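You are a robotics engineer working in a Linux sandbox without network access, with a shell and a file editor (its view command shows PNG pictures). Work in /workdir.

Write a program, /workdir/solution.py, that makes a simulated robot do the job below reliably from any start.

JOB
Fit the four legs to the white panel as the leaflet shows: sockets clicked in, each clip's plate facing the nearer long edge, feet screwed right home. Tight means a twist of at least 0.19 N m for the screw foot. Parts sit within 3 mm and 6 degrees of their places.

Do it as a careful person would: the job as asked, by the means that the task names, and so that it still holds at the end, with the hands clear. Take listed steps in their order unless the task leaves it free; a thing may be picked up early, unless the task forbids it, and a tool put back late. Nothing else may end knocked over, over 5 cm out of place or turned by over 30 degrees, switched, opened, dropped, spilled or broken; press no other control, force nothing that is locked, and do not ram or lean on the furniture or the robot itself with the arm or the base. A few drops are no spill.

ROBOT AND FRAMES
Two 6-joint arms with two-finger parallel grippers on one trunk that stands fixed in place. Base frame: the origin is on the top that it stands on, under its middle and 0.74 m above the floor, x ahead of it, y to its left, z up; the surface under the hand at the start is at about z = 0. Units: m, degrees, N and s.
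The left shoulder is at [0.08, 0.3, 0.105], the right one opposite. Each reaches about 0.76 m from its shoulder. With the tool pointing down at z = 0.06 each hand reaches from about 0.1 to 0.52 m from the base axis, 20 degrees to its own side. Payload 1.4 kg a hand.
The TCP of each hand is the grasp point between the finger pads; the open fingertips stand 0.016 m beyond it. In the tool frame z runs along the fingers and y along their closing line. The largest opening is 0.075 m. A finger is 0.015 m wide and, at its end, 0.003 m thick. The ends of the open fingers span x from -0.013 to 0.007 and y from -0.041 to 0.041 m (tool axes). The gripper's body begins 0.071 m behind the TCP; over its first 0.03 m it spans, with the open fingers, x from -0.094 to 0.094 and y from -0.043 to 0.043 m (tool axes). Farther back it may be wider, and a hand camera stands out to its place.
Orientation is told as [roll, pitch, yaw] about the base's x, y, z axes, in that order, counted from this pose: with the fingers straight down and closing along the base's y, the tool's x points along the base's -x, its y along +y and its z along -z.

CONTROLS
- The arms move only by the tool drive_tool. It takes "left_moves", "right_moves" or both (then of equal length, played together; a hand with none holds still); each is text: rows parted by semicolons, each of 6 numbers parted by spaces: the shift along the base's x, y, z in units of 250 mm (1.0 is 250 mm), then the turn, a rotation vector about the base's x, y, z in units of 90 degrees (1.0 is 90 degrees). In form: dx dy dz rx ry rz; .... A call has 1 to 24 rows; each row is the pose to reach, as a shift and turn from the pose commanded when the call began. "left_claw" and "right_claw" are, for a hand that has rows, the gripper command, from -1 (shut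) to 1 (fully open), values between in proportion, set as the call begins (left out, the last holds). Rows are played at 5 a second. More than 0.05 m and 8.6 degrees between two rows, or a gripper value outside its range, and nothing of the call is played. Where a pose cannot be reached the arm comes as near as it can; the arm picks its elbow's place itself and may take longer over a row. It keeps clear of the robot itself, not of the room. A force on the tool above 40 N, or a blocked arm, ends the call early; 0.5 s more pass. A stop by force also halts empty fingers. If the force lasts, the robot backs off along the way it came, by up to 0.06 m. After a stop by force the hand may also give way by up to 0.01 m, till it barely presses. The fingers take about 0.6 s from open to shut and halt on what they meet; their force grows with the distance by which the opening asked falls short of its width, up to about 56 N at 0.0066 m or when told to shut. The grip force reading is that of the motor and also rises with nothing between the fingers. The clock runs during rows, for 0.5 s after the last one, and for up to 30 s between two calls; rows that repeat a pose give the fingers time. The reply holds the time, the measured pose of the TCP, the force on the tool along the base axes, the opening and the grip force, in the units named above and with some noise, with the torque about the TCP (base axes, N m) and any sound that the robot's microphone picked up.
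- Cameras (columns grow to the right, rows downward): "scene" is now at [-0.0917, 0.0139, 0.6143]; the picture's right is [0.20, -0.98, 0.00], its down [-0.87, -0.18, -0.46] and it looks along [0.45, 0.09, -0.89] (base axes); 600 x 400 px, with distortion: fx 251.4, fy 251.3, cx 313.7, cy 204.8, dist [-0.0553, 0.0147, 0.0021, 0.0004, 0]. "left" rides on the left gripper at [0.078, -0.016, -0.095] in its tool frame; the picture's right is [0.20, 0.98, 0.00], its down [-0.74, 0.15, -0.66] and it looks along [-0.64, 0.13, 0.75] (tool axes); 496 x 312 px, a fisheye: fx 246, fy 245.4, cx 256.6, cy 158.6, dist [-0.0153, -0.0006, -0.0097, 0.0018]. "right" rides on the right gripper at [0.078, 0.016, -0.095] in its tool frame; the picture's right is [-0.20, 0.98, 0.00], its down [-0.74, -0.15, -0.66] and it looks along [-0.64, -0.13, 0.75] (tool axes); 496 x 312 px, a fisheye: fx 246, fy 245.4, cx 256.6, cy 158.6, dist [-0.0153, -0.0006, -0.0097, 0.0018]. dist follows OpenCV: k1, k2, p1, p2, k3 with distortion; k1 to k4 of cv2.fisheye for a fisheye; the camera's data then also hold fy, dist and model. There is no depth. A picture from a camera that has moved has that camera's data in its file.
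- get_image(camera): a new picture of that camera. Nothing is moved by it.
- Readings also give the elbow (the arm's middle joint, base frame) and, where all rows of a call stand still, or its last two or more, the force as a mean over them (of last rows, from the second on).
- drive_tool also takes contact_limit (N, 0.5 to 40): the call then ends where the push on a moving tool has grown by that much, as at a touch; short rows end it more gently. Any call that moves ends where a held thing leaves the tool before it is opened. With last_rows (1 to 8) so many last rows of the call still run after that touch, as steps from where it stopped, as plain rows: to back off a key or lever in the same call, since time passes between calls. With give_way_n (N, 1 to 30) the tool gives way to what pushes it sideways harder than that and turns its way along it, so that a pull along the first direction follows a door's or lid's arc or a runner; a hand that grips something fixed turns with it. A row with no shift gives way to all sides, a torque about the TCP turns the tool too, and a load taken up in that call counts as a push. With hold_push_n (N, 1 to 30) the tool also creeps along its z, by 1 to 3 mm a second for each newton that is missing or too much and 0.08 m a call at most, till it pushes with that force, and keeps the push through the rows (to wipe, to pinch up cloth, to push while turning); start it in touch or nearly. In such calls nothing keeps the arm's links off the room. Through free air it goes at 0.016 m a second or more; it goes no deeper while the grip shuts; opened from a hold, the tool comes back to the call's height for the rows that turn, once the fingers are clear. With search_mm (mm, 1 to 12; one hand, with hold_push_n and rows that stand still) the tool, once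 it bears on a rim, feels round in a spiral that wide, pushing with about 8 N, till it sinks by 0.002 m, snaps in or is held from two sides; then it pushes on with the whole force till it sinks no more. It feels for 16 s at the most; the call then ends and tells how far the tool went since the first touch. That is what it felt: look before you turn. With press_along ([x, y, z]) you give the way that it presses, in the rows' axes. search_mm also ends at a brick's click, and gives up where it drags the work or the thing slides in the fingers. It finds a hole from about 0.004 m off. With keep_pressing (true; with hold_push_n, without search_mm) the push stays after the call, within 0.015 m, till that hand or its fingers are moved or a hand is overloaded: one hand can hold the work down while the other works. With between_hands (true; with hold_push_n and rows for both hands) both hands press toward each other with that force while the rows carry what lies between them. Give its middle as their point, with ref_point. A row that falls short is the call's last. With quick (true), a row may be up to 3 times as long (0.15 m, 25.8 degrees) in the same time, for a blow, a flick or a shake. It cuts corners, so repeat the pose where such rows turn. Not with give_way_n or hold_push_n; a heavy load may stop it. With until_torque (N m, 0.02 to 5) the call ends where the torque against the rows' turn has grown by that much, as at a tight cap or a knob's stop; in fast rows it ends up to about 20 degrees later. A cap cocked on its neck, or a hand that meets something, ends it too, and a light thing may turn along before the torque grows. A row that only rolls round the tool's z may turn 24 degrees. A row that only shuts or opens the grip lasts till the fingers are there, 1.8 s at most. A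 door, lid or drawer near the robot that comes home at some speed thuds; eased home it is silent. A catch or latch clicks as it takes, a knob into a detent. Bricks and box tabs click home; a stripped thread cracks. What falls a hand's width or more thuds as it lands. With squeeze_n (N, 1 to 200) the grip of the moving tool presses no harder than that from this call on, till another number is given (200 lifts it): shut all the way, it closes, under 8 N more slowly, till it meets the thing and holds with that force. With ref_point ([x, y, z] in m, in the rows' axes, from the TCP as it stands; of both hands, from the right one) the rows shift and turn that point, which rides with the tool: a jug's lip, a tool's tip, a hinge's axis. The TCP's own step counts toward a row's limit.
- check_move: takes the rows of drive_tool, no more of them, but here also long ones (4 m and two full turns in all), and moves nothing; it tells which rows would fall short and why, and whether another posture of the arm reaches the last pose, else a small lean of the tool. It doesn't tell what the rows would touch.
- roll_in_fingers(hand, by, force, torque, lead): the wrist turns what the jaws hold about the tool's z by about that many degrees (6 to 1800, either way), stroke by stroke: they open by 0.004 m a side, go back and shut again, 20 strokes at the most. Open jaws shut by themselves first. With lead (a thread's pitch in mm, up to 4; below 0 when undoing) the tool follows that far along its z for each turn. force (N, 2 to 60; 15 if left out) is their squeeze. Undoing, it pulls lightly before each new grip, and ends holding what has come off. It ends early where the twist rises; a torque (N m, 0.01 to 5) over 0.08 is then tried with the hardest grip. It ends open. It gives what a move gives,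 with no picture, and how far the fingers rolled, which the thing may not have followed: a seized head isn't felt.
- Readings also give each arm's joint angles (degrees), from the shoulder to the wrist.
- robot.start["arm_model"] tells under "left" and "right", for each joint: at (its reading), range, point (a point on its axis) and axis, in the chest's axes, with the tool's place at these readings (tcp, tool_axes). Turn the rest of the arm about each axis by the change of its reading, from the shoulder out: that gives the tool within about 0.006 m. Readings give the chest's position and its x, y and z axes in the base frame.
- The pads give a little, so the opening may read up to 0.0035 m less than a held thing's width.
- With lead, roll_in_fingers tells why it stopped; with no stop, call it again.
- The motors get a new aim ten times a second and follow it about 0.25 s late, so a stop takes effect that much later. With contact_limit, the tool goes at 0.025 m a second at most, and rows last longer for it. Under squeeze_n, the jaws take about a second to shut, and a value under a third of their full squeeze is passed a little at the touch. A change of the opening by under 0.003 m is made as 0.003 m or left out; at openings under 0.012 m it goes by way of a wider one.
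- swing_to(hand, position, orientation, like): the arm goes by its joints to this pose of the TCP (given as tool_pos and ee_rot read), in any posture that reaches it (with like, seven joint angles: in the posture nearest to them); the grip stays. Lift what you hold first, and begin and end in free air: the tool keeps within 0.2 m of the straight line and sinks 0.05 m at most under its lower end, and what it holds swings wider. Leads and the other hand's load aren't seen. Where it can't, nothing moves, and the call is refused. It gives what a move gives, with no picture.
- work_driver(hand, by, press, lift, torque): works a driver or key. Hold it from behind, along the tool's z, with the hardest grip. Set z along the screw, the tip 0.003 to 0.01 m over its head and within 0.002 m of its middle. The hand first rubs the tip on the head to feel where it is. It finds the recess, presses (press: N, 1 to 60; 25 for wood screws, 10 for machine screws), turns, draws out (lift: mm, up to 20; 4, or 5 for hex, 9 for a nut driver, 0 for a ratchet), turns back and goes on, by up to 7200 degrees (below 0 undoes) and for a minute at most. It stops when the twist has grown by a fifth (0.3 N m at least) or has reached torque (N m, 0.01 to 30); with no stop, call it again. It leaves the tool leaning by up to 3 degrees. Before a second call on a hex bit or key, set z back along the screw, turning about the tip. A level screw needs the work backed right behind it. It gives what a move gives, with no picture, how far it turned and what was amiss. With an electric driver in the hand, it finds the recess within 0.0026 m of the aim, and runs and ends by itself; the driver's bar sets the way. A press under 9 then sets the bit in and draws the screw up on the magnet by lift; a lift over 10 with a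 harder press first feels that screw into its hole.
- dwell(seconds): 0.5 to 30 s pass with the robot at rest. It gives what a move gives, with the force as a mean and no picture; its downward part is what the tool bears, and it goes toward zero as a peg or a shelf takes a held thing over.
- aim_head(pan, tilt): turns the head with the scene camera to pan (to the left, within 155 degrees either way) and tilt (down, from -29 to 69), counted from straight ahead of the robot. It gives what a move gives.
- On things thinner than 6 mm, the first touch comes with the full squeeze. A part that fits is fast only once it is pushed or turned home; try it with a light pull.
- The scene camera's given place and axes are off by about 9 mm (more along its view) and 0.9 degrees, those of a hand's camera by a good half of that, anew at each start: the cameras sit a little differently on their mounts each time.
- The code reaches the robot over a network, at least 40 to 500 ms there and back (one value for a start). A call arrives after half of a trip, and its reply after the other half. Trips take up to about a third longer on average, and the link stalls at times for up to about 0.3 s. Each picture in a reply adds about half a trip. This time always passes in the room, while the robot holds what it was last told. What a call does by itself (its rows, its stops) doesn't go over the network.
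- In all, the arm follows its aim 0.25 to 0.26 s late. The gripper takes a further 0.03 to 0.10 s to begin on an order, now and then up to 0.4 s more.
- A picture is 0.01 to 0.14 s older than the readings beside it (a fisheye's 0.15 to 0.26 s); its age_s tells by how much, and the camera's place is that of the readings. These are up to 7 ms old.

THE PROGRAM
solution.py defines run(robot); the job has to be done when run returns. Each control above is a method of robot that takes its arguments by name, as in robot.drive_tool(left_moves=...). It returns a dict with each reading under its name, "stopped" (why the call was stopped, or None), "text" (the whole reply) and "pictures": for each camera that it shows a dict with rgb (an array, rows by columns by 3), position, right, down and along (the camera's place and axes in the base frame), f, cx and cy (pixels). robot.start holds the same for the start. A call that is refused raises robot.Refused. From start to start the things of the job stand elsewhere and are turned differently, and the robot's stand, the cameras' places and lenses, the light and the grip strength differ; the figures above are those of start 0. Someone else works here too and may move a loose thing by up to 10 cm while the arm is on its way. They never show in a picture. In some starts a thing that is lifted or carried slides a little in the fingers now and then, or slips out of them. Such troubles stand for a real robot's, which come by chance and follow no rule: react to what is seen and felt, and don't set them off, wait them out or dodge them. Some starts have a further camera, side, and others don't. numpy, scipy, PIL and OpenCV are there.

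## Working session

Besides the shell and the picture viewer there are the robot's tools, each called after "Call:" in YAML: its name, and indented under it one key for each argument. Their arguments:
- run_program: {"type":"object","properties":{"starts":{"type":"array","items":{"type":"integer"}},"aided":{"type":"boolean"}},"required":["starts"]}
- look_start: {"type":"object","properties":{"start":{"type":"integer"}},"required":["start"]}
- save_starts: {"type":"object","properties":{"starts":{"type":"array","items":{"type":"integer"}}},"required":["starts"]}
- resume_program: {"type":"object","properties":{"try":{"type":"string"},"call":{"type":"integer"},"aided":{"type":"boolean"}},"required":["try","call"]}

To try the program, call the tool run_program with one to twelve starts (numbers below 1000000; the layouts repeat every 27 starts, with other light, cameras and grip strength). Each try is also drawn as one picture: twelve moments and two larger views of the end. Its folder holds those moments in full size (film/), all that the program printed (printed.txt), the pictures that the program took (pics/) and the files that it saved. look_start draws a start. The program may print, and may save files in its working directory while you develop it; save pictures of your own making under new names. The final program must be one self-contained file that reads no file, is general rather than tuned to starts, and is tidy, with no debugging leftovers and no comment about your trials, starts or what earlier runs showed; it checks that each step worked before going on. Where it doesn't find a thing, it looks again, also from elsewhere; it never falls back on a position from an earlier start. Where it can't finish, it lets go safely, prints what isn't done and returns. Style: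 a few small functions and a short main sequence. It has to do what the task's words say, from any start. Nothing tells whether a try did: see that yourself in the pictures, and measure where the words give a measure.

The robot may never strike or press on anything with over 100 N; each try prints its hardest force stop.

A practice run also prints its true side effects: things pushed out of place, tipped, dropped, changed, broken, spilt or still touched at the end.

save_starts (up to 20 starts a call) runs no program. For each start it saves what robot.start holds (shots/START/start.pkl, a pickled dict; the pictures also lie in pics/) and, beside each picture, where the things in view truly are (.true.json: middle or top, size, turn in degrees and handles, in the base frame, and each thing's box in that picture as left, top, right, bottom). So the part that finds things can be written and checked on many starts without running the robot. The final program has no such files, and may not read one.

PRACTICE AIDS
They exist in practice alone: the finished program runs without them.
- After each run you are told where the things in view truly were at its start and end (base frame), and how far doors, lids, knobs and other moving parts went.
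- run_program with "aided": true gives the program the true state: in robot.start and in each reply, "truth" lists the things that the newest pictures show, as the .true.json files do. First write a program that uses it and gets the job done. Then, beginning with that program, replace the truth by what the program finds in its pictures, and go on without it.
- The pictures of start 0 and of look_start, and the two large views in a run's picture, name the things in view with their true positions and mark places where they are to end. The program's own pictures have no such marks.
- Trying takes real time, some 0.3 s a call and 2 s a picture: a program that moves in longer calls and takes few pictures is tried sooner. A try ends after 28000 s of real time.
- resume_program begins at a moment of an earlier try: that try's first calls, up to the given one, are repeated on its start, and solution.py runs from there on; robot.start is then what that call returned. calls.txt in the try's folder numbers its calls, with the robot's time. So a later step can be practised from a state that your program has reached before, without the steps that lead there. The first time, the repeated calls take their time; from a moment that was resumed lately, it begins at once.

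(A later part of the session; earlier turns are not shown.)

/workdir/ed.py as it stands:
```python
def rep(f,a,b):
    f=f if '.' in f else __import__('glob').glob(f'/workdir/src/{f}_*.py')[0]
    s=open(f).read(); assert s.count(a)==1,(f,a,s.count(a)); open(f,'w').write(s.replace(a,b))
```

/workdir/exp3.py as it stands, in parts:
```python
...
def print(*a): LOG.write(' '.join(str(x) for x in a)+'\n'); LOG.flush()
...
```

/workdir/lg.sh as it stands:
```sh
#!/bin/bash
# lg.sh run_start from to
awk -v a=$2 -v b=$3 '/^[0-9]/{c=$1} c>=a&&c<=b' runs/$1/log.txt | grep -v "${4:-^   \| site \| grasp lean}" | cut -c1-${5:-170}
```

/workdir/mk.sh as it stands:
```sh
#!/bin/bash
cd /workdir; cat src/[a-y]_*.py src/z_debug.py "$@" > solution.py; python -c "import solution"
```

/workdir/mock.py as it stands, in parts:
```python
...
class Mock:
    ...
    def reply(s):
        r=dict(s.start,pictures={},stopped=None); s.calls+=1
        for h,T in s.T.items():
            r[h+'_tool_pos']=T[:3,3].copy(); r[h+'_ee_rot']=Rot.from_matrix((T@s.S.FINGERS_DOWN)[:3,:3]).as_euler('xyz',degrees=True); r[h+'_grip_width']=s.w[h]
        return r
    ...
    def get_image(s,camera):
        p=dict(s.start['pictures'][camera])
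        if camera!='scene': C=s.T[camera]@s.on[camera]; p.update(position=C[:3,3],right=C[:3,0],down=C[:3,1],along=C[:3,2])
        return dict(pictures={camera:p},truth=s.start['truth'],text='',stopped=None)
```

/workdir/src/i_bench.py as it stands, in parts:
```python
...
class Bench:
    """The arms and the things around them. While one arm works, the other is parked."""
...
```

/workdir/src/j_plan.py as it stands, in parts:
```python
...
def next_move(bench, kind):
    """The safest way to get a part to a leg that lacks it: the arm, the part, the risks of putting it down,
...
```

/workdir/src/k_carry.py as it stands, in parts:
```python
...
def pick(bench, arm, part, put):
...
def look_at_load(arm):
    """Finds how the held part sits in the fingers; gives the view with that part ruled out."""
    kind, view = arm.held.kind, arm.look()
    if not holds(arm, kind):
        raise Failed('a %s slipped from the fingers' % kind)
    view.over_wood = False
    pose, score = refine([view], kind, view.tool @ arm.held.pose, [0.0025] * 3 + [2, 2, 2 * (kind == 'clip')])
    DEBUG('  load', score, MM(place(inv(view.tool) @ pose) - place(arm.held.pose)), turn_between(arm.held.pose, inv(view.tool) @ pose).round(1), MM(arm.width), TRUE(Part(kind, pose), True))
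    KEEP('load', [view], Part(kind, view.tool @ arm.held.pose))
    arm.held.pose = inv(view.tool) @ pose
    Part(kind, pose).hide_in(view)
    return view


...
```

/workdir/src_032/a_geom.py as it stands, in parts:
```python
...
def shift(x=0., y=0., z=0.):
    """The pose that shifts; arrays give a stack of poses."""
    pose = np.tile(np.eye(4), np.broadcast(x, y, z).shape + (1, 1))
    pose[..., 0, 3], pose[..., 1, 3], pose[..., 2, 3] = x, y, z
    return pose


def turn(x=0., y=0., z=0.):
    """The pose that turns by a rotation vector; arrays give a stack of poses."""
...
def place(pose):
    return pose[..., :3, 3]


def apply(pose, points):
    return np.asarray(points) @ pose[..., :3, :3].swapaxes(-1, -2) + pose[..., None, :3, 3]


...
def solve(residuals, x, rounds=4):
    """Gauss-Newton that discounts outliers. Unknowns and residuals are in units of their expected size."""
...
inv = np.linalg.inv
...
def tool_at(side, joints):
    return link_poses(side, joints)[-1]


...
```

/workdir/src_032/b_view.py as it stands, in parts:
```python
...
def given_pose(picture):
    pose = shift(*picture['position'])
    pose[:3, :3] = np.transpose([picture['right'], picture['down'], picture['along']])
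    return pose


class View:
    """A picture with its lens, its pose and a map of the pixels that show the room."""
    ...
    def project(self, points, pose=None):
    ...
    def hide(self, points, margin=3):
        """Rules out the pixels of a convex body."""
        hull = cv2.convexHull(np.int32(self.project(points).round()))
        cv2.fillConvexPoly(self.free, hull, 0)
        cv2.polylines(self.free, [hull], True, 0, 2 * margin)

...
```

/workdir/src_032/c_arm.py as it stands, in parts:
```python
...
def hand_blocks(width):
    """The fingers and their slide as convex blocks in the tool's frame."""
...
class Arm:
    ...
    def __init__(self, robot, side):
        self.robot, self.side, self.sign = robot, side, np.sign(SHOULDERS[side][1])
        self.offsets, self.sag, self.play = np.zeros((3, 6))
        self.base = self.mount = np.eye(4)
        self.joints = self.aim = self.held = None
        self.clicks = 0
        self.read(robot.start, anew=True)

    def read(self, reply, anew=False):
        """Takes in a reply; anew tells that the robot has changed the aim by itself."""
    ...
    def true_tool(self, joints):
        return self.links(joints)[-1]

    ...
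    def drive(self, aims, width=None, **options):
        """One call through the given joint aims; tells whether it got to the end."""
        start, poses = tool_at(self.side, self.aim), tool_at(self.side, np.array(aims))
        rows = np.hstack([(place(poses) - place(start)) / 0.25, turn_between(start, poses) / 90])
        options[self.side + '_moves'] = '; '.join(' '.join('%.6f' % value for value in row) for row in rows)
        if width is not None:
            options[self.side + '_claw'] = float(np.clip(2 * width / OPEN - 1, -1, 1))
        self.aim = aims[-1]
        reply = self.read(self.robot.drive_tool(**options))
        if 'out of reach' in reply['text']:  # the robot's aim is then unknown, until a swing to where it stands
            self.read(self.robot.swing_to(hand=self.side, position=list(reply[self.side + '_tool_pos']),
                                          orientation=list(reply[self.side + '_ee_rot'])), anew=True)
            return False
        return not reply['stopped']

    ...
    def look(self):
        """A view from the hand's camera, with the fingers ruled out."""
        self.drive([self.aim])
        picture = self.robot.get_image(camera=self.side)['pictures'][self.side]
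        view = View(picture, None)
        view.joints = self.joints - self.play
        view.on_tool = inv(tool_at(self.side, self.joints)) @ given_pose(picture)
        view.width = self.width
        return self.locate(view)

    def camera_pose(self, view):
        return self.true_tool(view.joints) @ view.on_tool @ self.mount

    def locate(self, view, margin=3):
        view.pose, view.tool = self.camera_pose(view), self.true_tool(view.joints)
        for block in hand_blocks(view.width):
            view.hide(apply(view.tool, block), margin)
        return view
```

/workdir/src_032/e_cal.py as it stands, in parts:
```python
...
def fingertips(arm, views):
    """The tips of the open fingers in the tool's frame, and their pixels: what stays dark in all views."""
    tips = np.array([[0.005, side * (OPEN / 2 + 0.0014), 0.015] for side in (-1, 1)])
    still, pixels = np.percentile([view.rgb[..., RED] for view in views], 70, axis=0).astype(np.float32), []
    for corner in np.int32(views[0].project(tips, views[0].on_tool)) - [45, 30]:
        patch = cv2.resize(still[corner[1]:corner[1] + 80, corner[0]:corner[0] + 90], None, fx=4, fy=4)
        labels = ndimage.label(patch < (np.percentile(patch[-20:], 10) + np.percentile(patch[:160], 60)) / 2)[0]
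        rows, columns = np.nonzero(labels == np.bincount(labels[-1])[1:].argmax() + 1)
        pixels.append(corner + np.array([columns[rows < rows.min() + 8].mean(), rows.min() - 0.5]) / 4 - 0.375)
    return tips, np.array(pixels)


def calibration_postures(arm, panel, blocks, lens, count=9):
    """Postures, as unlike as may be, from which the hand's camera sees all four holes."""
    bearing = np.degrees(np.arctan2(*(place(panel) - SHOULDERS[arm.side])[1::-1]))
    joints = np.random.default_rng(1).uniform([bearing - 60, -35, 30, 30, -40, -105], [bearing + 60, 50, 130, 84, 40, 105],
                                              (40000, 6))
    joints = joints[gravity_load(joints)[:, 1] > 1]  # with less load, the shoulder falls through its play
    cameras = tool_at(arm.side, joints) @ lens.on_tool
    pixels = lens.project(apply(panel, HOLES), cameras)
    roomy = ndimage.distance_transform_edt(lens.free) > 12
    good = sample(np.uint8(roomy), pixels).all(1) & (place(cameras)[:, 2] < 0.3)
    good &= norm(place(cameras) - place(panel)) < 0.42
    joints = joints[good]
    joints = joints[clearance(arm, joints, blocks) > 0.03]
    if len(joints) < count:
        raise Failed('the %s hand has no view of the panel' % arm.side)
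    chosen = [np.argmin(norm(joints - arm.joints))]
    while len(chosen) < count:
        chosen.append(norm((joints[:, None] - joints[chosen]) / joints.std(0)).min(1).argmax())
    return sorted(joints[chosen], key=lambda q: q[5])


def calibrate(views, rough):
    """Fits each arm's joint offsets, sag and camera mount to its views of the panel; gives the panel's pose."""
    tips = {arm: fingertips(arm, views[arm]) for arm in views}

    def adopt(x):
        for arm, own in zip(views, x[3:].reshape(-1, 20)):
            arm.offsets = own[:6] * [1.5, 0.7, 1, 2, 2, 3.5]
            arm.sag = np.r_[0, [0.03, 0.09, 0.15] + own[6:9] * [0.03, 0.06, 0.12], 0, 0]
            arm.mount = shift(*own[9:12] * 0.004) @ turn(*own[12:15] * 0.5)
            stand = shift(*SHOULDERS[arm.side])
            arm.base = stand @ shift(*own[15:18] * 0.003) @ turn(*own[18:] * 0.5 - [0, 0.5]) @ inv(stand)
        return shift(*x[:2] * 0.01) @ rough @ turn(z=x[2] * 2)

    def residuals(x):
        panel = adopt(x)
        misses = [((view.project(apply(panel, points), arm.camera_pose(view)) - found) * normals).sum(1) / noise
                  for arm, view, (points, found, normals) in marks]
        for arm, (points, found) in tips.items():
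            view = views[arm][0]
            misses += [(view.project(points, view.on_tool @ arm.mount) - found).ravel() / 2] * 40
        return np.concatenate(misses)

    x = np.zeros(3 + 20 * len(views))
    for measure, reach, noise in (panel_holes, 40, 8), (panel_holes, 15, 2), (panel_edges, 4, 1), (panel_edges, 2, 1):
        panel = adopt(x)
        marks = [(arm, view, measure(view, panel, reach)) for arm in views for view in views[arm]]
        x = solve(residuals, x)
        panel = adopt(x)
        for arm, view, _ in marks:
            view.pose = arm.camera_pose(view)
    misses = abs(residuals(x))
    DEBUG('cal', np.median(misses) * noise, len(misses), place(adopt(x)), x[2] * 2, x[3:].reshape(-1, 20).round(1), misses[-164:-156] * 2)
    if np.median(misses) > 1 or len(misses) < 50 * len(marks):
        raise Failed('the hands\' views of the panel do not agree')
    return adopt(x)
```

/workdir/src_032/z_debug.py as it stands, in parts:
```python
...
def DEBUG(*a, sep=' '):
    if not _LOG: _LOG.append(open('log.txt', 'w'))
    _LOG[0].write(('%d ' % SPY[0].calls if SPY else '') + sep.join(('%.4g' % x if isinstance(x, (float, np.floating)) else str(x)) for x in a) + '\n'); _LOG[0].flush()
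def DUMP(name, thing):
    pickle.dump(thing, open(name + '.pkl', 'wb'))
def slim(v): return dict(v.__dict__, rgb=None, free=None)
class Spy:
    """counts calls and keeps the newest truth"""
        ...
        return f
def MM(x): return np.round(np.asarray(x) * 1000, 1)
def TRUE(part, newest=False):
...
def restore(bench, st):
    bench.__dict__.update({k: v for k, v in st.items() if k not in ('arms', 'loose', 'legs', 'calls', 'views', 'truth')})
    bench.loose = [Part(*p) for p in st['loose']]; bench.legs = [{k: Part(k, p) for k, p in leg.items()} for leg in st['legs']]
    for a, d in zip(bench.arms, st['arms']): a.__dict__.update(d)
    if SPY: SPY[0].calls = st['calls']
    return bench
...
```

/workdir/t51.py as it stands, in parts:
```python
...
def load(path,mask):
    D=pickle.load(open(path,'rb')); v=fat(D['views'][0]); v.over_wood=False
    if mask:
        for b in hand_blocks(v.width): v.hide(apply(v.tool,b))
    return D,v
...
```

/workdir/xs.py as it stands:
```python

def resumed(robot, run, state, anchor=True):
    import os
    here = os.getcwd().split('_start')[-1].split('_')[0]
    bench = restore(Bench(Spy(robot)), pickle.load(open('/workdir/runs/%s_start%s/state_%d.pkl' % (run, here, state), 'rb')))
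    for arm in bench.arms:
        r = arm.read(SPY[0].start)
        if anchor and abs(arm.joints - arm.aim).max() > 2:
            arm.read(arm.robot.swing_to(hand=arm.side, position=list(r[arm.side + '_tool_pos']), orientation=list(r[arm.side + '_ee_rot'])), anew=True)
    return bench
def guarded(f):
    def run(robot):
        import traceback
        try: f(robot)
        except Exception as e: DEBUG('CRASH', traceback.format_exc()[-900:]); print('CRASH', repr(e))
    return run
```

```bash
cd /workdir && ./lg.sh 038_start174 300 790 'site\|grasp lean\|    push' 170 | awk '/ hop /{n++; if(n>6 && n%6) next} {print}' | cut -c1-160; echo; ./lg.sh 038_start267 455 580 'site\|grasp lean\|    push' 170
```

```text
301    hop [0. 0.] True [  0.1  -0.  -12.3] [-1.8 -1.8  2.6]
309   fitted 0.7816 [0.2 0.7 2.3] [0.5 0.  0. ] [0.412 0.348 0.028] tilt 0 | ok off [ 7 -2  2] tilt 0 yaw -22
310 CHECKPOINT
310 move socket leg 0 risk 5.587 left [0.4292 0.5407 0.0182] direct
314   look 0.694 [0.424 0.54  0.025] tilt 35 | ok off [10 -2  3] tilt 35 yaw 130
317   look 0.6774 [0.423 0.541 0.026] tilt 35 | ok off [ 9 -1  4] tilt 35 yaw 130
320   look 0.6777 [0.423 0.541 0.026] tilt 35 | ok off [ 9 -1  4] tilt 35 yaw 130
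325   shut [ 0.2 -0.3  0. ] [-0.7 -0.6 -1.9] 39
330   load 0.5133 [-1.1  1.3  1.2] [ 0.1 -0.1 -0.1] 39 [0.423 0.542 0.068] tilt 35 | ok off [9 0 3] tilt 36 yaw 130
330   carry risk 4.517 [-17.   0. 119.  26.  18.  21.]
335   load 0.4856 [-0.3 -0.3  0.3] [ 0.1  0.1 -0. ] 39 [0.41  0.146 0.058] tilt 0 | ok off [ 7 -3  0] tilt 1 yaw 80
335   mouth 0.4478 [-0.4  1.1  0.3]
347 !! drive_tool stopped in row 5 (left hand): the arm was blocked; the commanded pose is now the measured one
349    hop [ 0. -0.] False [  1.8  -0.8 -10.9] [-0.1  1.1  6.2]
368 !! drive_tool  heard: snap
370    hop [-0.3 -0. ] True [  1.5  -0.1 -14.2] [-3.9  0.2  6.1]
378   fitted 0.7759 [0.  0.4 1. ] [0.  0.5 0. ] [0.41  0.148 0.026] tilt 0 | ok off [ 5 -2  0] tilt 0 yaw 81
379 CHECKPOINT
379 move tube leg 2 risk 0.1607 left [0.2109 0.6309 0.0508] direct
383   look 0.7105 [0.211 0.631 0.053] tilt 1 | ok off [10  2  5] tilt 0 yaw 20
386   look 0.6831 [0.211 0.631 0.052] tilt 1 | ok off [10  2  4] tilt 0 yaw 20
389   look 0.6578 [0.211 0.631 0.053] tilt 1 | ok off [10  2  5] tilt 0 yaw 20
400   shut [-5.   2.7  0.3] [-6.2  3.   1. ] 30.4
405   load 0.6753 [-0.3 -2.  -3.8] [ 1.5 -0.7 -0.6] 30.2 [0.205 0.632 0.093] tilt 1 | ok off [10  1  6] tilt 3 yaw 20
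405   carry risk 0.09271 [-36. -10. 104.  68.  -2.  -2.]
409   load 0.4408 [-2.7  1.2 -0.4] [-0.9 -3.   0.2] 30.2 [0.264 0.155 0.107] tilt 1 | ok off [ 6 -1  3] tilt 3 yaw -75
409   under [0.271 0.149 0.026] tilt 0 | ok off [ 6 -1  0] tilt 0 yaw -175
409   mouth 0.5959 [0.5 0.6 0. ]
416    hop [0. 0.] False [-2.1  0.7  2.6] [-0.4 -0.6 10.4]
424    hop [0. 0.] False [-2.4  1.8  2.4] [-0.2 -0.5 11.1]
433    hop [0. 0.] False [-1.5 -0.1  2.2] [-2.   1.  15.9]
454   load 0.4147 [ 2.1  2.5 -1.9] [-1.7  1.5  0.5] 30 [0.265 0.157 0.103] tilt 4 | ok off [ 7 -1  3] tilt 9 yaw -76
483    hop [ 0.6 -0.3] False [-2.5  1.5  3.2] [-1.3  0.3 13.8]
495   load 0.3464 [-0.7  0.3 -0.1] [-0.2 -0.   0.1] 30 [0.264 0.155 0.098] tilt 2 | ok off [ 7 -2  3] tilt 8 yaw -76
534    hop [0.6 0.3] False [-2.5  2.6  3.8] [-1.   0.7 13.6]
538   load 0.3042 [ 1.4 -0.2 -0.3] [ 0.2  0.8 -0.1] 30 [0.263 0.156 0.098] tilt 3 | ok off [ 7 -1  4] tilt 9 yaw -77
581   load 0.4049 [ 0.9  0.2 -1.5] [-0.4  0.   0.1] 30 [0.263 0.156 0.107] tilt 2 | ok off [ 6 -1  5] tilt 8 yaw -77
588    hop [0.6 0.3] False [-0.8  1.1  4.1] [-0.8 -0.4 11.7]
624   load 0.3441 [-0.1 -0.2  0.5] [ 0.3  0.4 -0.1] 30 [0.265 0.154 0.098] tilt 3 | ok off [ 7 -2  4] tilt 8 yaw -77
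639    hop [0.9 0. ] False [-0.4  0.4  3.4] [-0.8  0.  12.1]
666   load 0.373 [ 1.4 -0.1 -0.1] [ 0.   1.2 -0. ] 30 [0.265 0.154 0.098] tilt 3 | ok off [ 6 -2  3] tilt 8 yaw -78
666 FAILED a tube does not go into its place
668   carry risk 0.02284 [66. 12. 89. 60. -1. -6.]
671   load 0.69 [ 3.5 -0.4  0.9] [ 0.5  3.9 -0.3] 29.8 [0.202 0.631 0.085] tilt 7 | ok off [10  1  6] tilt 9 yaw 27
679   down [0.2 3.5 0.4] [-1.1 -1.4 10.3]
771 survey
   foot [ 0.175 -0.236  0.025] tilt 1 | ok off [ 3 -1  6] tilt 0 yaw -4
   clip [ 0.26  -0.222  0.036] tilt 1 yaw 179.2 | ok off [ 1 -2  1] tilt 0 yaw -180
   foot [0.442 0.032 0.019] tilt 1 | ok off [ 5 -4  0] tilt 0 yaw 38
   clip [ 0.29  -0.076  0.038] tilt 9 yaw -141.3 | ok off [ 4 -2 -1] tilt 11 yaw -141
   clip [0.263 0.004 0.034] tilt 1 yaw 179.7 | ok off [ 4  0 -1] tilt 0 yaw -180
   foot [0.147 0.071 0.021] tilt 1 | ok off [5 1 2] tilt 0 yaw 170
   clip [ 0.369 -0.086  0.035] tilt 0 yaw 8.3 | ok off [ 4 -2  0] tilt 0 yaw 9
   tube [0.193 0.393 0.047] tilt 1 | ok off [ 8  0 -1] tilt 0 yaw 39
   foot [ 0.405 -0.277  0.024] tilt 4 | ok off [ 3 -5  4] tilt 8 yaw 138
   tube [0.213 0.638 0.051] tilt 1 | ok off [11  2  3] tilt 0 yaw 27
   tube [0.458 0.416 0.047] tilt 1 | ok off [ 9  0 -1] tilt 0 yaw -33
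771 move tube leg 2 risk 0.1628 left [0.2126 0.6379 0.0512] direct
776   look 0.7137 [0.212 0.638 0.053] tilt 1 | ok off [10  2  5] tilt 0 yaw 27
779   look 0.6811 [0.212 0.638 0.053] tilt 2 | ok off [10  2  5] tilt 0 yaw 27
782   look 0.6603 [0.212 0.638 0.053] tilt 2 | ok off [10  2  5] tilt 0 yaw 27
783   met 0.2304 0.6193 0.09791 [-0.1  1.5  0.1]
783 FAILED the fingers met something at a tube

456   look 0.7886 [0.522 0.32  0.05 ] tilt 1 | ok off [-6 -2  2] tilt 0 yaw 89
469   shut [-3.1  1.8 -0.9] [-3.1  1.8 -0.9] 30.2
472   load 0.729 [-0.5  0.7 -0.9] [-0.3 -0.2  0.1] 30.2 [0.512 0.322 0.055] tilt 2 | ok off [-6 -1  2] tilt 2 yaw 88
472   carry risk 0.09547 [-26. -19. 109.  68.   3.   4.]
476   load 0.3258 [ 1.9 -0.3 -0.8] [ 0.   0.4 -0. ] 30.2 [0.245 0.206 0.103] tilt 3 | ok off [-8  1  2] tilt 3 yaw 53
476   under [0.258 0.201 0.026] tilt 0 | ok off [-7  1  0] tilt 0 yaw -165
476   mouth 0.6614 [0.5 0.9 1. ]
487 !! drive_tool stopped in row 1 (left hand): the force on the tool passed its limit at 40 N (the readings are from after the stop); the commanded pose is now the measu
487    hop [0. 0.] False [ 16.  -10.1 -10.3] [-2.3  1.2  3.7]
495    hop [0. 0.] False [-0.8  0.9 -1.5] [-1.2  0.6 12. ]
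503    hop [ 0.3 -0.3] False [-1.7 -0.9 -1.5] [-1.2  1.3 11.6]
512    hop [ 0.6 -0.3] False [-0.6  0.1 -1.8] [-2.1 -0.1 13.1]
520    hop [ 0.9 -0.3] False [ 0.6 -0.4 -1.8] [-2.2 -0.4 12.8]
525   load 0.2364 [ 4.5  2.3 -4.4] [-1.6  0.5  0.6] 30 [0.256 0.204 0.111] tilt 2 | ok off [-5 -1  2] tilt 14 yaw 50
532    hop [1.2 1.2] False [1.2 1.8 0.6] [-0.7 -0.3  7.7]
541    hop [ 0.3 -1.8] False [ 2.6 -2.1 -0.8] [-2.2  0.7 13.8]
549    hop [ 0.  -1.8] False [ 1.6 -1.9 -0.3] [-0.6  1.2  9.2]
558    hop [-0.3 -2.1] True [ 9.5 -5.6 -7.9] [2.1 0.7 0.1]
560   binds [-0.2  0.7 12.1] [-6.1  2.4 15.5]
562   binds [ 0.  -0.  14.3] [-1.8  0.6  8.1]
565   binds [-0.2  0.2 13.7] [-2.4  1.2 15.9]
566   seated [ 0.   0.  14.7] [-0.9  0.9  1. ]
566 FAILED a tube sticks on the way to its place
568   carry risk 0.01521 [73. 14. 86. 58.  0. -3.]
571   load 0.6118 [10.4 -1.2 -4.3] [ 0.1 10.5 -0.3] 29.8 [0.177 0.649 0.093] tilt 11 | ok off [-5  2  5] tilt 15 yaw 154
578   down [ 0.3  1.4 -0.5] [-0.5 -0.4  3.9]
```

```bash
cd /workdir && ls runs/038_start174 | grep -v "shot_\|state_\|survey_"; sed -n '388,402p;780,786p' runs/038_start174/calls.txt | cut -c1-260; grep -h " shut " runs/038_start*/log.txt | awk '{gsub(/[\[\]]/," "); e=sqrt($3*$3+$4*$4+$5*$5); if(e>2) print FILENAME, $0}' | head -30
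```

```text
calls.txt
film
film.png
log.txt
pics
printed.txt
solution.py
388 587.5 s drive_tool
389 588.1 s get_image
390 589.8 s drive_tool
391 590.9 s drive_tool
392 592.1 s drive_tool
393 593.3 s drive_tool
394 594.6 s drive_tool
395 595.8 s drive_tool
396 597.0 s drive_tool
397 598.2 s drive_tool
398 599.5 s drive_tool
399 600.7 s drive_tool
400 602.6 s drive_tool
401 603.9 s drive_tool
402 605.1 s drive_tool
780 1125.3 s drive_tool
781 1126.6 s drive_tool
782 1127.1 s get_image
783 1128.6 s drive_tool
784 1130.0 s drive_tool
785 1131.5 s drive_tool
786 1132.7 s drive_tool
- 322   shut  -0.3 -0.6  2.6   -1.7 -1.5 -5.2  38.8
- 280   shut  -1.3 -1.1 -2.4   -0.9 -1.9 -3.7  38.7
- 172   shut  -0.6 -1.8 -0.7   -1.  -1.2 -0.5  38.4
- 400   shut  -5.   2.7  0.3   -6.2  3.   1.   30.4
- 993   shut  1.2 1.  4.2   1.5 1.  4.   30
- 733   shut  -0.2 -1.9  4.1    0.  -3.2  7.3  39.5
- 415   shut    0.1   1.4 -11.4     0.2   1.1 -11.9  30.2
- 469   shut  -3.1  1.8 -0.9   -3.1  1.8 -0.9  30.2
- 324   shut   0.6 -0.5  2.2   -1.3 -2.2 -4.9  38
- 536   shut  -1.6  0.7  2.3   -1.5  0.7  2.3  29.9
- 584   shut  1.4 1.5 1.2   1.3 1.3 0.1  30.6
```

```bash
cd /workdir && python - <<'E'
from ed import rep
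rep('c', """        self.base = self.mount = np.eye(4)
        self.joints = self.aim = self.held = None
        self.clicks = 0
        self.read(robot.start, anew=True)
""", """        self.joints = self.aim = self.held = None
        self.base, self.clicks = np.eye(4), 0
        self.read(robot.start, anew=True)
        self.mount = inv(tool_at(side, self.joints)) @ given_pose(robot.start['pictures'][side])  # the camera on the tool
""")
rep('c', """        picture = self.robot.get_image(camera=self.side)['pictures'][self.side]
        view = View(picture, None)
        view.joints = self.joints - self.play
        view.on_tool = inv(tool_at(self.side, self.joints)) @ given_pose(picture)
        view.width = self.width
        return self.locate(view)

    def camera_pose(self, view):
        return self.true_tool(view.joints) @ view.on_tool @ self.mount

    def locate(self, view, margin=3):
        view.pose, view.tool = self.camera_pose(view), self.true_tool(view.joints)
        for block in hand_blocks(view.width):
            view.hide(apply(view.tool, block), margin)
        return view
""", """        view = View(self.robot.get_image(camera=self.side)['pictures'][self.side], self.tool @ self.mount)
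        view.joints = self.joints - self.play
        view.tool, view.width = self.tool, self.width  # DEBUG
        for block in hand_blocks(self.width):
            view.hide(apply(self.tool, block))
        return view
""")
rep('c', """        if 'out of reach' in reply['text']:""", """        TRACE(self, len(aims))
        if 'out of reach' in reply['text']:""")
rep('e', "views[0].project(tips, views[0].on_tool)", "views[0].project(tips, arm.mount)")
rep('e', "tool_at(arm.side, joints) @ lens.on_tool", "tool_at(arm.side, joints) @ arm.mount")
rep('e', """    tips = {arm: fingertips(arm, views[arm]) for arm in views}
""", """    tips, mounts = {arm: fingertips(arm, views[arm]) for arm in views}, {arm: arm.mount for arm in views}
""")
rep('e', "arm.mount = shift(*own[9:12] * 0.004)", "arm.mount = mounts[arm] @ shift(*own[9:12] * 0.004)")
rep('e', """        misses = [((view.project(apply(panel, points), arm.camera_pose(view)) - found) * normals).sum(1) / noise
                  for arm, view, (points, found, normals) in marks]
        for arm, (points, found) in tips.items():
            view = views[arm][0]
            misses += [(view.project(points, view.on_tool @ arm.mount) - found).ravel() / 2] * 40
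""", """        misses = [((view.project(apply(panel, points)) - found) * normals).sum(1) / noise for view, points, found, normals in marks]
        for arm, (points, found) in tips.items():
            misses += [(views[arm][0].project(points, arm.mount) - found).ravel() / 2] * 40
""")
rep('e', """ @ turn(*own[18:] * 0.5 - [0, 0.5]) @ inv(stand)
""", """ @ turn(*own[18:] * 0.5 - [0, 0.5]) @ inv(stand)
            for view, tool in zip(views[arm], arm.true_tool(np.array([view.joints for view in views[arm]]))):
                view.pose = tool @ arm.mount
""")
rep('e', """        marks = [(arm, view, measure(view, panel, reach)) for arm in views for view in views[arm]]
        x = solve(residuals, x)
        panel = adopt(x)
        for arm, view, _ in marks:
            view.pose = arm.camera_pose(view)
""", """        marks = [(view, *measure(view, panel, reach)) for arm in views for view in views[arm]]
        x = solve(residuals, x)
""")
rep('e', """    DEBUG('cal', np.median""", """    DUMP('cal', dict(rough=rough, mounts=list(mounts.values()), views=[[slim(v) for v in views[arm]] for arm in views]))  # DEBUG
    DEBUG('cal', np.median""")
rep('k', "view.tool @ arm.held.pose, [0.0025]", "arm.tool @ arm.held.pose, [0.0025]")
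rep('k', "arm.held.pose = inv(view.tool) @ pose", "arm.held.pose = inv(arm.tool) @ pose")
rep('z', """def MM(x):""", """_TR = []
def TRACE(arm, rows):
    if not _TR: _TR.append(open('trace.txt', 'w'))
    _TR[0].write(' '.join('%.4f' % v for v in [SPY[0].calls, arm.sign, rows, bool(arm.reply['stopped']), arm.width, *arm.aim, *arm.joints, *arm.force, *arm.torque, *place(arm.tool)]) + '\\n'); _TR[0].flush()
def MM(x):""")
rep('xs.py', """    for arm in bench.arms:
""", """    if int(run) <= 38:
        import glob
        D = pickle.load(open(sorted(glob.glob('/workdir/runs/%s_start%s/survey_*.pkl' % (run, here)))[0], 'rb'))
        for arm in bench.arms:
            V = [d for d in D['views'] if (d['on_tool'][1, 3] < 0) == (arm.side == 'left')]
            Rs = [(given_pose(d['lens']) @ inv(d['on_tool']))[:3, :3] for d in V]
            x = np.linalg.lstsq(np.vstack([np.c_[R, np.eye(3)] for R in Rs]), np.concatenate([R @ place(d['on_tool']) for R, d in zip(Rs, V)]), rcond=None)[0]
            M = V[0]['on_tool'].copy(); M[:3, 3] = x[:3]
            arm.mount = M @ arm.mount; arm.base = shift(*x[3:]) @ arm.base
    for arm in bench.arms:
""")
E
cat > x19.py <<'E'
@guarded
def run(robot):
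    here = __import__('os').getcwd().split('_start')[-1].split('_')[0]
    bench = resumed(robot, '038', {'174': 379, '267': 444}[here])
    arm, part, put, leg, spot = next_move(bench, 'tube')
    pick(bench, arm, part, put)
E
grep -n "CHECKPOINT" runs/038_start267/log.txt | head -8; ./mk.sh xs.py x19.py
```

```text
37:154 CHECKPOINT
58:204 CHECKPOINT
78:253 CHECKPOINT
99:303 CHECKPOINT
120:347 CHECKPOINT
138:394 CHECKPOINT
156:446 CHECKPOINT
228:729 CHECKPOINT
```

```bash
cd /workdir && sed -i "s/'267': 444/'267': 446/" x19.py && ./mk.sh xs.py x19.py
```

```text
(no output)
```

Call:
resume_program:
  try: "038_start174"
  call: 379
  aided: true

```text
start 174: the program ran to its end; ended at 574 s after 0 calls; force stops 0; side effects: none; picture: runs/039_start174/film.png
truly, at the start (base frame, m): leg tube middle [0.449, 0.416, 0.048], turned -33.0 degrees; plinth clip middle [0.259, 0.005, 0.035], turned -90.0 degrees; plinth clip middle [0.286, -0.074, 0.039], turned -51.0 degrees; leg tube middle [0.201, 0.629, 0.048], turned 20.0 degrees; plinth clip middle [0.365, -0.084, 0.035], turned 99.0 degrees; leg tube middle [0.014, 0.474, 0.048], turned -21.0 degrees; plinth clip middle [0.259, -0.22, 0.035], turned -90.0 degrees; leg socket middle [0.265, 0.495, 0.034], turned -90.0 degrees; screw foot middle [0.142, 0.07, 0.019], turned 170.0 degrees; leg socket middle [0.414, 0.542, 0.022], turned 130.0 degrees; screw foot middle [0.437, 0.036, 0.019], turned 38.0 degrees; leg socket middle [0.265, 0.645, 0.034], turned -90.0 degrees; screw foot middle [0.172, -0.235, 0.019], turned -4.0 degrees; leg socket middle [0.363, 0.727, 0.034], turned 23.0 degrees; screw foot middle [0.402, -0.272, 0.02], turned 138.0 degrees; leaflet middle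 [0.608, 0.209, 0.133], turned -84.0 degrees
truly, at the end (base frame, m): leg tube middle [0.449, 0.416, 0.048], turned -33.0 degrees; plinth clip middle [0.259, 0.005, 0.035], turned -90.0 degrees; leg tube middle [0.185, 0.393, 0.048], turned 39.0 degrees; plinth clip middle [0.286, -0.074, 0.039], turned -51.0 degrees; leg tube middle [0.201, 0.629, 0.048], turned 20.0 degrees; plinth clip middle [0.365, -0.084, 0.035], turned 99.0 degrees; leg tube middle [0.014, 0.474, 0.048], turned -21.0 degrees; plinth clip middle [0.259, -0.22, 0.035], turned -90.0 degrees; leg socket middle [0.265, 0.35, 0.027], turned -116.0 degrees; screw foot middle [0.142, 0.07, 0.019], turned 170.0 degrees; leg socket middle [0.405, 0.15, 0.026], turned 81.0 degrees; screw foot middle [0.437, 0.036, 0.019], turned 38.0 degrees; leg socket middle [0.265, 0.15, 0.026], turned -175.0 degrees; screw foot middle [0.172, -0.235, 0.019], turned -4.0 degrees; leg socket middle [0.405, 0.35, 0.026], turned -22.0 degrees; screw foot middle [0.402, -0.272, 0.02], turned 138.0 degrees
CRASH KeyError('left')
```

```bash
cd /workdir && python - <<'E'
from ed import rep
rep('xs.py', "    bench = restore(Bench(Spy(robot)),", "    spy = Spy(robot); spy.start = dict(spy.start, pictures=pickle.load(open('/workdir/shots/0/start.pkl', 'rb'))['pictures'])\n    bench = restore(Bench(spy),")
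E
./mk.sh xs.py x19.py; cat > tr.py <<'E'
import numpy as np, sys
np.set_printoptions(precision=2,suppress=True,linewidth=220,formatter={'float':lambda x:'%6.2f'%x})
T=np.loadtxt(f'runs/{sys.argv[1]}/trace.txt'); a,b=int(sys.argv[2]),int(sys.argv[3])
for p,r in zip(T,T[1:]):
    if a<=r[0]<=b: print(int(r[0]),int(r[2]),'dq',r[11:17]-p[11:17],'lead',r[5:11]-r[11:17],'F',r[17:20].round().astype(int),'p',' '.join('%.1f'%x for x in r[23:26]*1000),'S'*int(r[3]))
E
```

```text
(no output)
```

Call:
resume_program:
  try: "038_start174"
  call: 379
  aided: true

```text
start 174: the program ran to its end; ended at 603 s after 22 calls; force stops 0; side effects: legs leg2 is still touched; picture: runs/040_start174/film.png
truly, at the start (base frame, m): leg tube middle [0.449, 0.416, 0.048], turned -33.0 degrees; plinth clip middle [0.259, 0.005, 0.035], turned -90.0 degrees; plinth clip middle [0.286, -0.074, 0.039], turned -51.0 degrees; leg tube middle [0.201, 0.629, 0.048], turned 20.0 degrees; plinth clip middle [0.365, -0.084, 0.035], turned 99.0 degrees; leg tube middle [0.014, 0.474, 0.048], turned -21.0 degrees; plinth clip middle [0.259, -0.22, 0.035], turned -90.0 degrees; leg socket middle [0.265, 0.495, 0.034], turned -90.0 degrees; screw foot middle [0.142, 0.07, 0.019], turned 170.0 degrees; leg socket middle [0.414, 0.542, 0.022], turned 130.0 degrees; screw foot middle [0.437, 0.036, 0.019], turned 38.0 degrees; leg socket middle [0.265, 0.645, 0.034], turned -90.0 degrees; screw foot middle [0.172, -0.235, 0.019], turned -4.0 degrees; leg socket middle [0.363, 0.727, 0.034], turned 23.0 degrees; screw foot middle [0.402, -0.272, 0.02], turned 138.0 degrees; leaflet middle [0.608, 0.209, 0.133], turned -84.0 degrees
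truly, at the end (base frame, m): leg tube middle [0.449, 0.416, 0.048], turned -33.0 degrees; plinth clip middle [0.259, 0.005, 0.035], turned -90.0 degrees; leg tube middle [0.185, 0.393, 0.048], turned 39.0 degrees; plinth clip middle [0.286, -0.074, 0.039], turned -51.0 degrees; leg tube middle [0.2, 0.629, 0.07], turned 20.0 degrees; plinth clip middle [0.365, -0.084, 0.035], turned 99.0 degrees; leg tube middle [0.014, 0.474, 0.048], turned -21.0 degrees; plinth clip middle [0.259, -0.22, 0.035], turned -90.0 degrees; leg socket middle [0.265, 0.35, 0.027], turned -116.0 degrees; screw foot middle [0.142, 0.07, 0.019], turned 170.0 degrees; leg socket middle [0.405, 0.15, 0.026], turned 81.0 degrees; screw foot middle [0.437, 0.036, 0.019], turned 38.0 degrees; leg socket middle [0.265, 0.15, 0.026], turned -175.0 degrees; screw foot middle [0.172, -0.235, 0.019], turned -4.0 degrees; leg socket middle [0.405, 0.35, 0.026], turned -22.0 degrees; screw foot middle [0.402, -0.272, 0.02], turned 138.0 degrees
```

Call:
resume_program:
  try: "038_start267"
  call: 446
  aided: true

```text
start 267: the program ran to its end; ended at 578 s after 27 calls; force stops 0; side effects: legs leg0 is still touched; picture: runs/041_start267/film.png
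truly, at the start (base frame, m): leg tube middle [0.527, 0.322, 0.048], turned 89.0 degrees; plinth clip middle [0.26, -0.147, 0.035], turned -95.0 degrees; leg tube middle [0.121, 0.159, 0.048], turned 11.0 degrees; plinth clip middle [0.259, -0.22, 0.035], turned -90.0 degrees; leg tube middle [0.181, 0.652, 0.048], turned -176.0 degrees; plinth clip middle [0.328, -0.259, 0.035], turned -177.0 degrees; leg tube middle [0.087, 0.516, 0.048], turned 100.0 degrees; plinth clip middle [0.283, -0.395, 0.037], turned 177.0 degrees; leg socket middle [0.166, 0.332, 0.02], turned -84.0 degrees; screw foot middle [0.138, 0.026, 0.019], turned -53.0 degrees; leg socket middle [0.165, 0.451, 0.02], turned 168.0 degrees; screw foot middle [0.427, -0.068, 0.019], turned 48.0 degrees; leg socket middle [0.265, 0.495, 0.034], turned -90.0 degrees; screw foot middle [0.286, -0.468, 0.019], turned -158.0 degrees; leg socket middle [0.415, 0.516, 0.022], turned 101.0 degrees; screw foot middle [0.413, -0.386, 0.02], turned 91.0 degrees
truly, at the end (base frame, m): leg tube middle [0.527, 0.322, 0.092], turned 89.0 degrees; plinth clip middle [0.26, -0.147, 0.035], turned -95.0 degrees; leg tube middle [0.121, 0.159, 0.048], turned 11.0 degrees; plinth clip middle [0.259, -0.22, 0.035], turned -90.0 degrees; leg tube middle [0.405, 0.2, 0.071], turned 88.0 degrees; plinth clip middle [0.328, -0.259, 0.035], turned -177.0 degrees; leg tube middle [0.265, 0.0, 0.071], turned -45.0 degrees; plinth clip middle [0.283, -0.395, 0.037], turned 177.0 degrees; leg socket middle [0.265, 0.0, 0.026], turned -119.0 degrees; screw foot middle [0.138, 0.026, 0.019], turned -53.0 degrees; leg socket middle [0.405, 0.2, 0.026], turned 73.0 degrees; screw foot middle [0.427, -0.068, 0.019], turned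 48.0 degrees; leg socket middle [0.265, 0.2, 0.026], turned -165.0 degrees; screw foot middle [0.286, -0.468, 0.019], turned -158.0 degrees; leg socket middle [0.405, 0.0, 0.026], turned 79.0 degrees; screw foot middle [0.413, -0.386, 0.02], turned 91.0 degrees
```

```bash
cd /workdir && python tr.py 040_start174 380 410; python tr.py 041_start267 450 480; grep "shut\|load" runs/04[01]*/log.txt
```

```text
381 18 dq [ 84.30   7.84 -23.51  31.04 -15.15 -16.02] lead [ -1.18  -2.06   0.31  -0.33  -0.70  -1.19] F [0 0 0] p 197.7 617.8 130.1 
382 1 dq [  0.06  -0.05   0.04   0.02   0.02   0.05] lead [ -1.24  -2.00   0.27  -0.34  -0.72  -1.24] F [ 0 -1  0] p 197.3 617.7 130.1 
384 1 dq [ -0.24   0.28   0.42  -1.47  -0.66  -0.45] lead [ -1.54  -1.80   1.12  -0.81  -0.82  -1.09] F [0 1 1] p 197.6 622.3 127.5 
385 1 dq [ -0.01  -0.02   0.05  -0.03  -0.00  -0.01] lead [ -1.53  -1.78   1.07  -0.78  -0.82  -1.08] F [-1  0  0] p 197.5 622.3 127.2 
387 1 dq [ -0.09   1.01   1.04  -1.85  -0.01   0.02] lead [ -1.42  -1.98   1.22  -0.92  -0.75  -1.10] F [0 0 1] p 199.2 625.5 117.4 
388 1 dq [  0.02  -0.01   0.01  -0.00   0.00   0.01] lead [ -1.44  -1.98   1.21  -0.92  -0.75  -1.11] F [1 0 1] p 199.2 625.5 117.4 
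390 1 dq [ -1.56  -0.45   0.70  -0.52  -0.86  -1.21] lead [ -1.43  -3.44   1.68  -1.34  -0.81  -0.98] F [-2  0  0] p 206.1 621.3 116.8 
391 1 dq [ -0.07   2.63   1.52  -2.47  -0.21   0.07] lead [ -1.36  -2.04   1.42  -0.99  -0.60  -1.05] F [1 1 1] p 207.4 624.6 95.4 
392 1 dq [  0.01  -0.40   0.80  -1.46   0.58  -0.01] lead [ -1.38  -3.43   1.56  -1.29  -0.25  -1.04] F [0 1 0] p 209.7 626.2 94.5 
393 1 dq [ -0.04  -1.47   1.36  -2.51  -0.19  -0.01] lead [ -1.33  -2.90   1.49  -1.19  -0.43  -1.03] F [1 2 1] p 211.4 630.2 98.2 
394 1 dq [  0.20   2.94  -1.63   1.51   0.10   0.07] lead [ -1.54  -2.20   1.27  -1.23  -0.80  -1.10] F [-1 -2  0] p 211.8 631.0 87.7 
395 1 dq [ -0.05  -1.19   0.76  -0.99  -0.14  -0.18] lead [ -1.49  -3.41   2.06  -1.61  -0.93  -0.92] F [1 1 0] p 212.0 631.7 91.7 
396 1 dq [  0.03  -1.53   1.21  -0.72  -0.26   1.04] lead [ -1.51  -3.10   1.65  -1.31  -0.90  -0.79] F [0 2 1] p 209.7 630.2 95.2 
397 1 dq [ -0.12   0.07  -0.07   0.08  -0.25  -0.11] lead [ -1.39  -3.17   1.72  -1.39  -0.65  -0.68] F [0 0 0] p 209.1 630.5 95.2 
398 1 dq [ -0.07  -0.51  -3.68   4.19   0.01   0.02] lead [ -1.31  -2.96   0.32  -0.65  -0.66  -0.70] F [ 1  0 -1] p 208.9 629.8 113.8 
399 1 dq [  0.09   1.91  -3.49   3.39   0.01  -0.05] lead [ -1.40  -1.63   0.54  -0.64  -0.67  -0.65] F [ 0 -1 -1] p 209.5 631.0 117.9 
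400 1 dq [  0.00   0.00   0.00   0.00   0.00   0.00] lead [ -1.40  -1.63   0.54  -0.64  -0.67  -0.65] F [-1 -2 -1] p 209.5 631.0 117.9 
450 1 dq [  0.05   0.03  -0.16   0.23   0.02   0.04] lead [  0.04   1.36  -1.38   0.44  -0.06  -0.36] F [-2  0 -1] p 502.6 315.9 139.4 
452 1 dq [  0.08   0.11   1.00  -1.31  -0.06  -0.11] lead [ -0.01   0.97  -0.46  -0.12  -0.13  -0.17] F [ 1 -1  0] p 504.6 316.6 134.6 
453 1 dq [  0.00   0.11  -0.11   0.11   0.01  -0.00] lead [ -0.01   0.86  -0.34  -0.23  -0.13  -0.17] F [ 0 -1  0] p 504.7 316.7 134.2 
455 1 dq [  0.04   0.23   1.38  -1.82   0.00   0.04] lead [  0.01   1.15  -0.43  -0.31  -0.20  -0.13] F [ 0 -1  0] p 507.4 317.1 126.9 
456 1 dq [  0.00  -0.03   0.07  -0.04   0.00   0.00] lead [  0.01   1.19  -0.50  -0.27  -0.20  -0.13] F [0 0 0] p 507.3 317.1 126.6 
458 1 dq [  0.12   0.89   0.26  -1.03  -0.19   0.02] lead [  0.17   1.53  -1.30   0.54  -0.25  -0.31] F [-2 -1 -1] p 511.0 318.7 119.6 
459 1 dq [  0.11   1.40   1.30  -1.50  -0.10  -0.20] lead [  0.14   0.93  -0.20  -0.17  -0.15  -0.11] F [-1  0  0] p 512.5 319.9 103.5 
460 1 dq [ -0.09   0.41   1.12  -1.73   0.04   0.39] lead [  0.23   0.79  -0.62   0.11   0.24  -0.01] F [0 0 0] p 515.2 320.3 95.9 
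461 1 dq [  0.16   0.63  -0.50  -1.25   0.24  -0.20] lead [  0.21   0.96  -0.47  -0.03   0.10  -0.05] F [0 0 0] p 522.3 320.5 94.4 
462 1 dq [ -0.03   0.06   1.26  -0.41  -0.19  -0.15] lead [  0.32   1.05  -0.82   0.75  -0.07   0.10] F [2 1 1] p 519.0 320.5 87.8 
463 1 dq [  0.05   0.59  -1.52   1.23   0.04   0.04] lead [  0.33   0.56  -0.41   0.09  -0.11   0.31] F [-4  0 -1] p 520.0 320.7 90.1 
464 1 dq [  0.07  -0.07   0.06  -0.50   0.03   0.17] lead [  0.27  -0.64   0.63  -0.30  -0.14   0.32] F [ 2  0 -1] p 521.7 321.4 90.6 
465 1 dq [  0.10  -0.16   0.45  -0.30   0.00   0.00] lead [  0.16  -0.93   0.53  -0.17  -0.14   0.38] F [ 2 -1  1] p 521.1 322.2 89.7 
466 1 dq [ -0.10  -0.17  -0.86   0.94   0.04   0.37] lead [ -0.14  -1.05   0.46  -0.63  -0.18   0.08] F [-2  2 -1] p 520.7 322.4 94.7 
467 1 dq [ -0.04  -0.41   0.83  -1.32  -0.00  -0.11] lead [ -0.21  -0.77   0.38  -0.07  -0.18  -0.38] F [2 0 1] p 522.9 322.5 94.6 
468 1 dq [ -0.14  -0.09   0.13  -0.03  -0.10  -0.22] lead [ -0.07  -0.67   0.25  -0.04  -0.08  -0.15] F [3 1 0] p 522.6 322.2 94.7 
469 1 dq [  0.10   0.10  -3.70   3.49  -0.01  -0.00] lead [ -0.17   0.38  -0.46   0.26  -0.08  -0.15] F [-1  0 -1] p 522.4 322.2 110.4 
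470 1 dq [ -0.02   0.24  -4.19   3.64   0.07  -0.01] lead [ -0.15   0.91  -0.78   0.52  -0.15  -0.14] F [-3  1 -2] p 522.3 322.1 127.3 
471 1 dq [  0.07   1.70  -5.39   4.39   0.07   0.04] lead [ -0.21   0.66  -0.69   0.43  -0.22  -0.18] F [-2  0 -1] p 522.7 321.9 138.2 
472 1 dq [ -0.05  -0.12   0.20  -0.07  -0.12  -0.04] lead [ -0.16   0.78  -0.89   0.49  -0.10  -0.14] F [-3  0 -2] p 522.2 322.0 138.1 
runs/040_start174/log.txt:397   shut [-0.9 -0.2 -0. ] [-1.6  0.2 -0.1] 30.6
runs/040_start174/log.txt:401   load 0.6519 [-0.  -1.5 -1.9] [ 0.8 -0.7 -0.3] 30.6 [0.209 0.63  0.077] tilt 0 | ok off [9 1 7] tilt 2 yaw 20
runs/041_start267/log.txt:468   shut [1.9 1.2 2.3] [1.5 1.  2.4] 30
runs/041_start267/log.txt:473   load 0.724 [-0.3 -0.7 -1.2] [ 0.6 -0.3 -0.2] 30 [0.52  0.322 0.094] tilt 1 | ok off [-7  0  2] tilt 1 yaw 89
```

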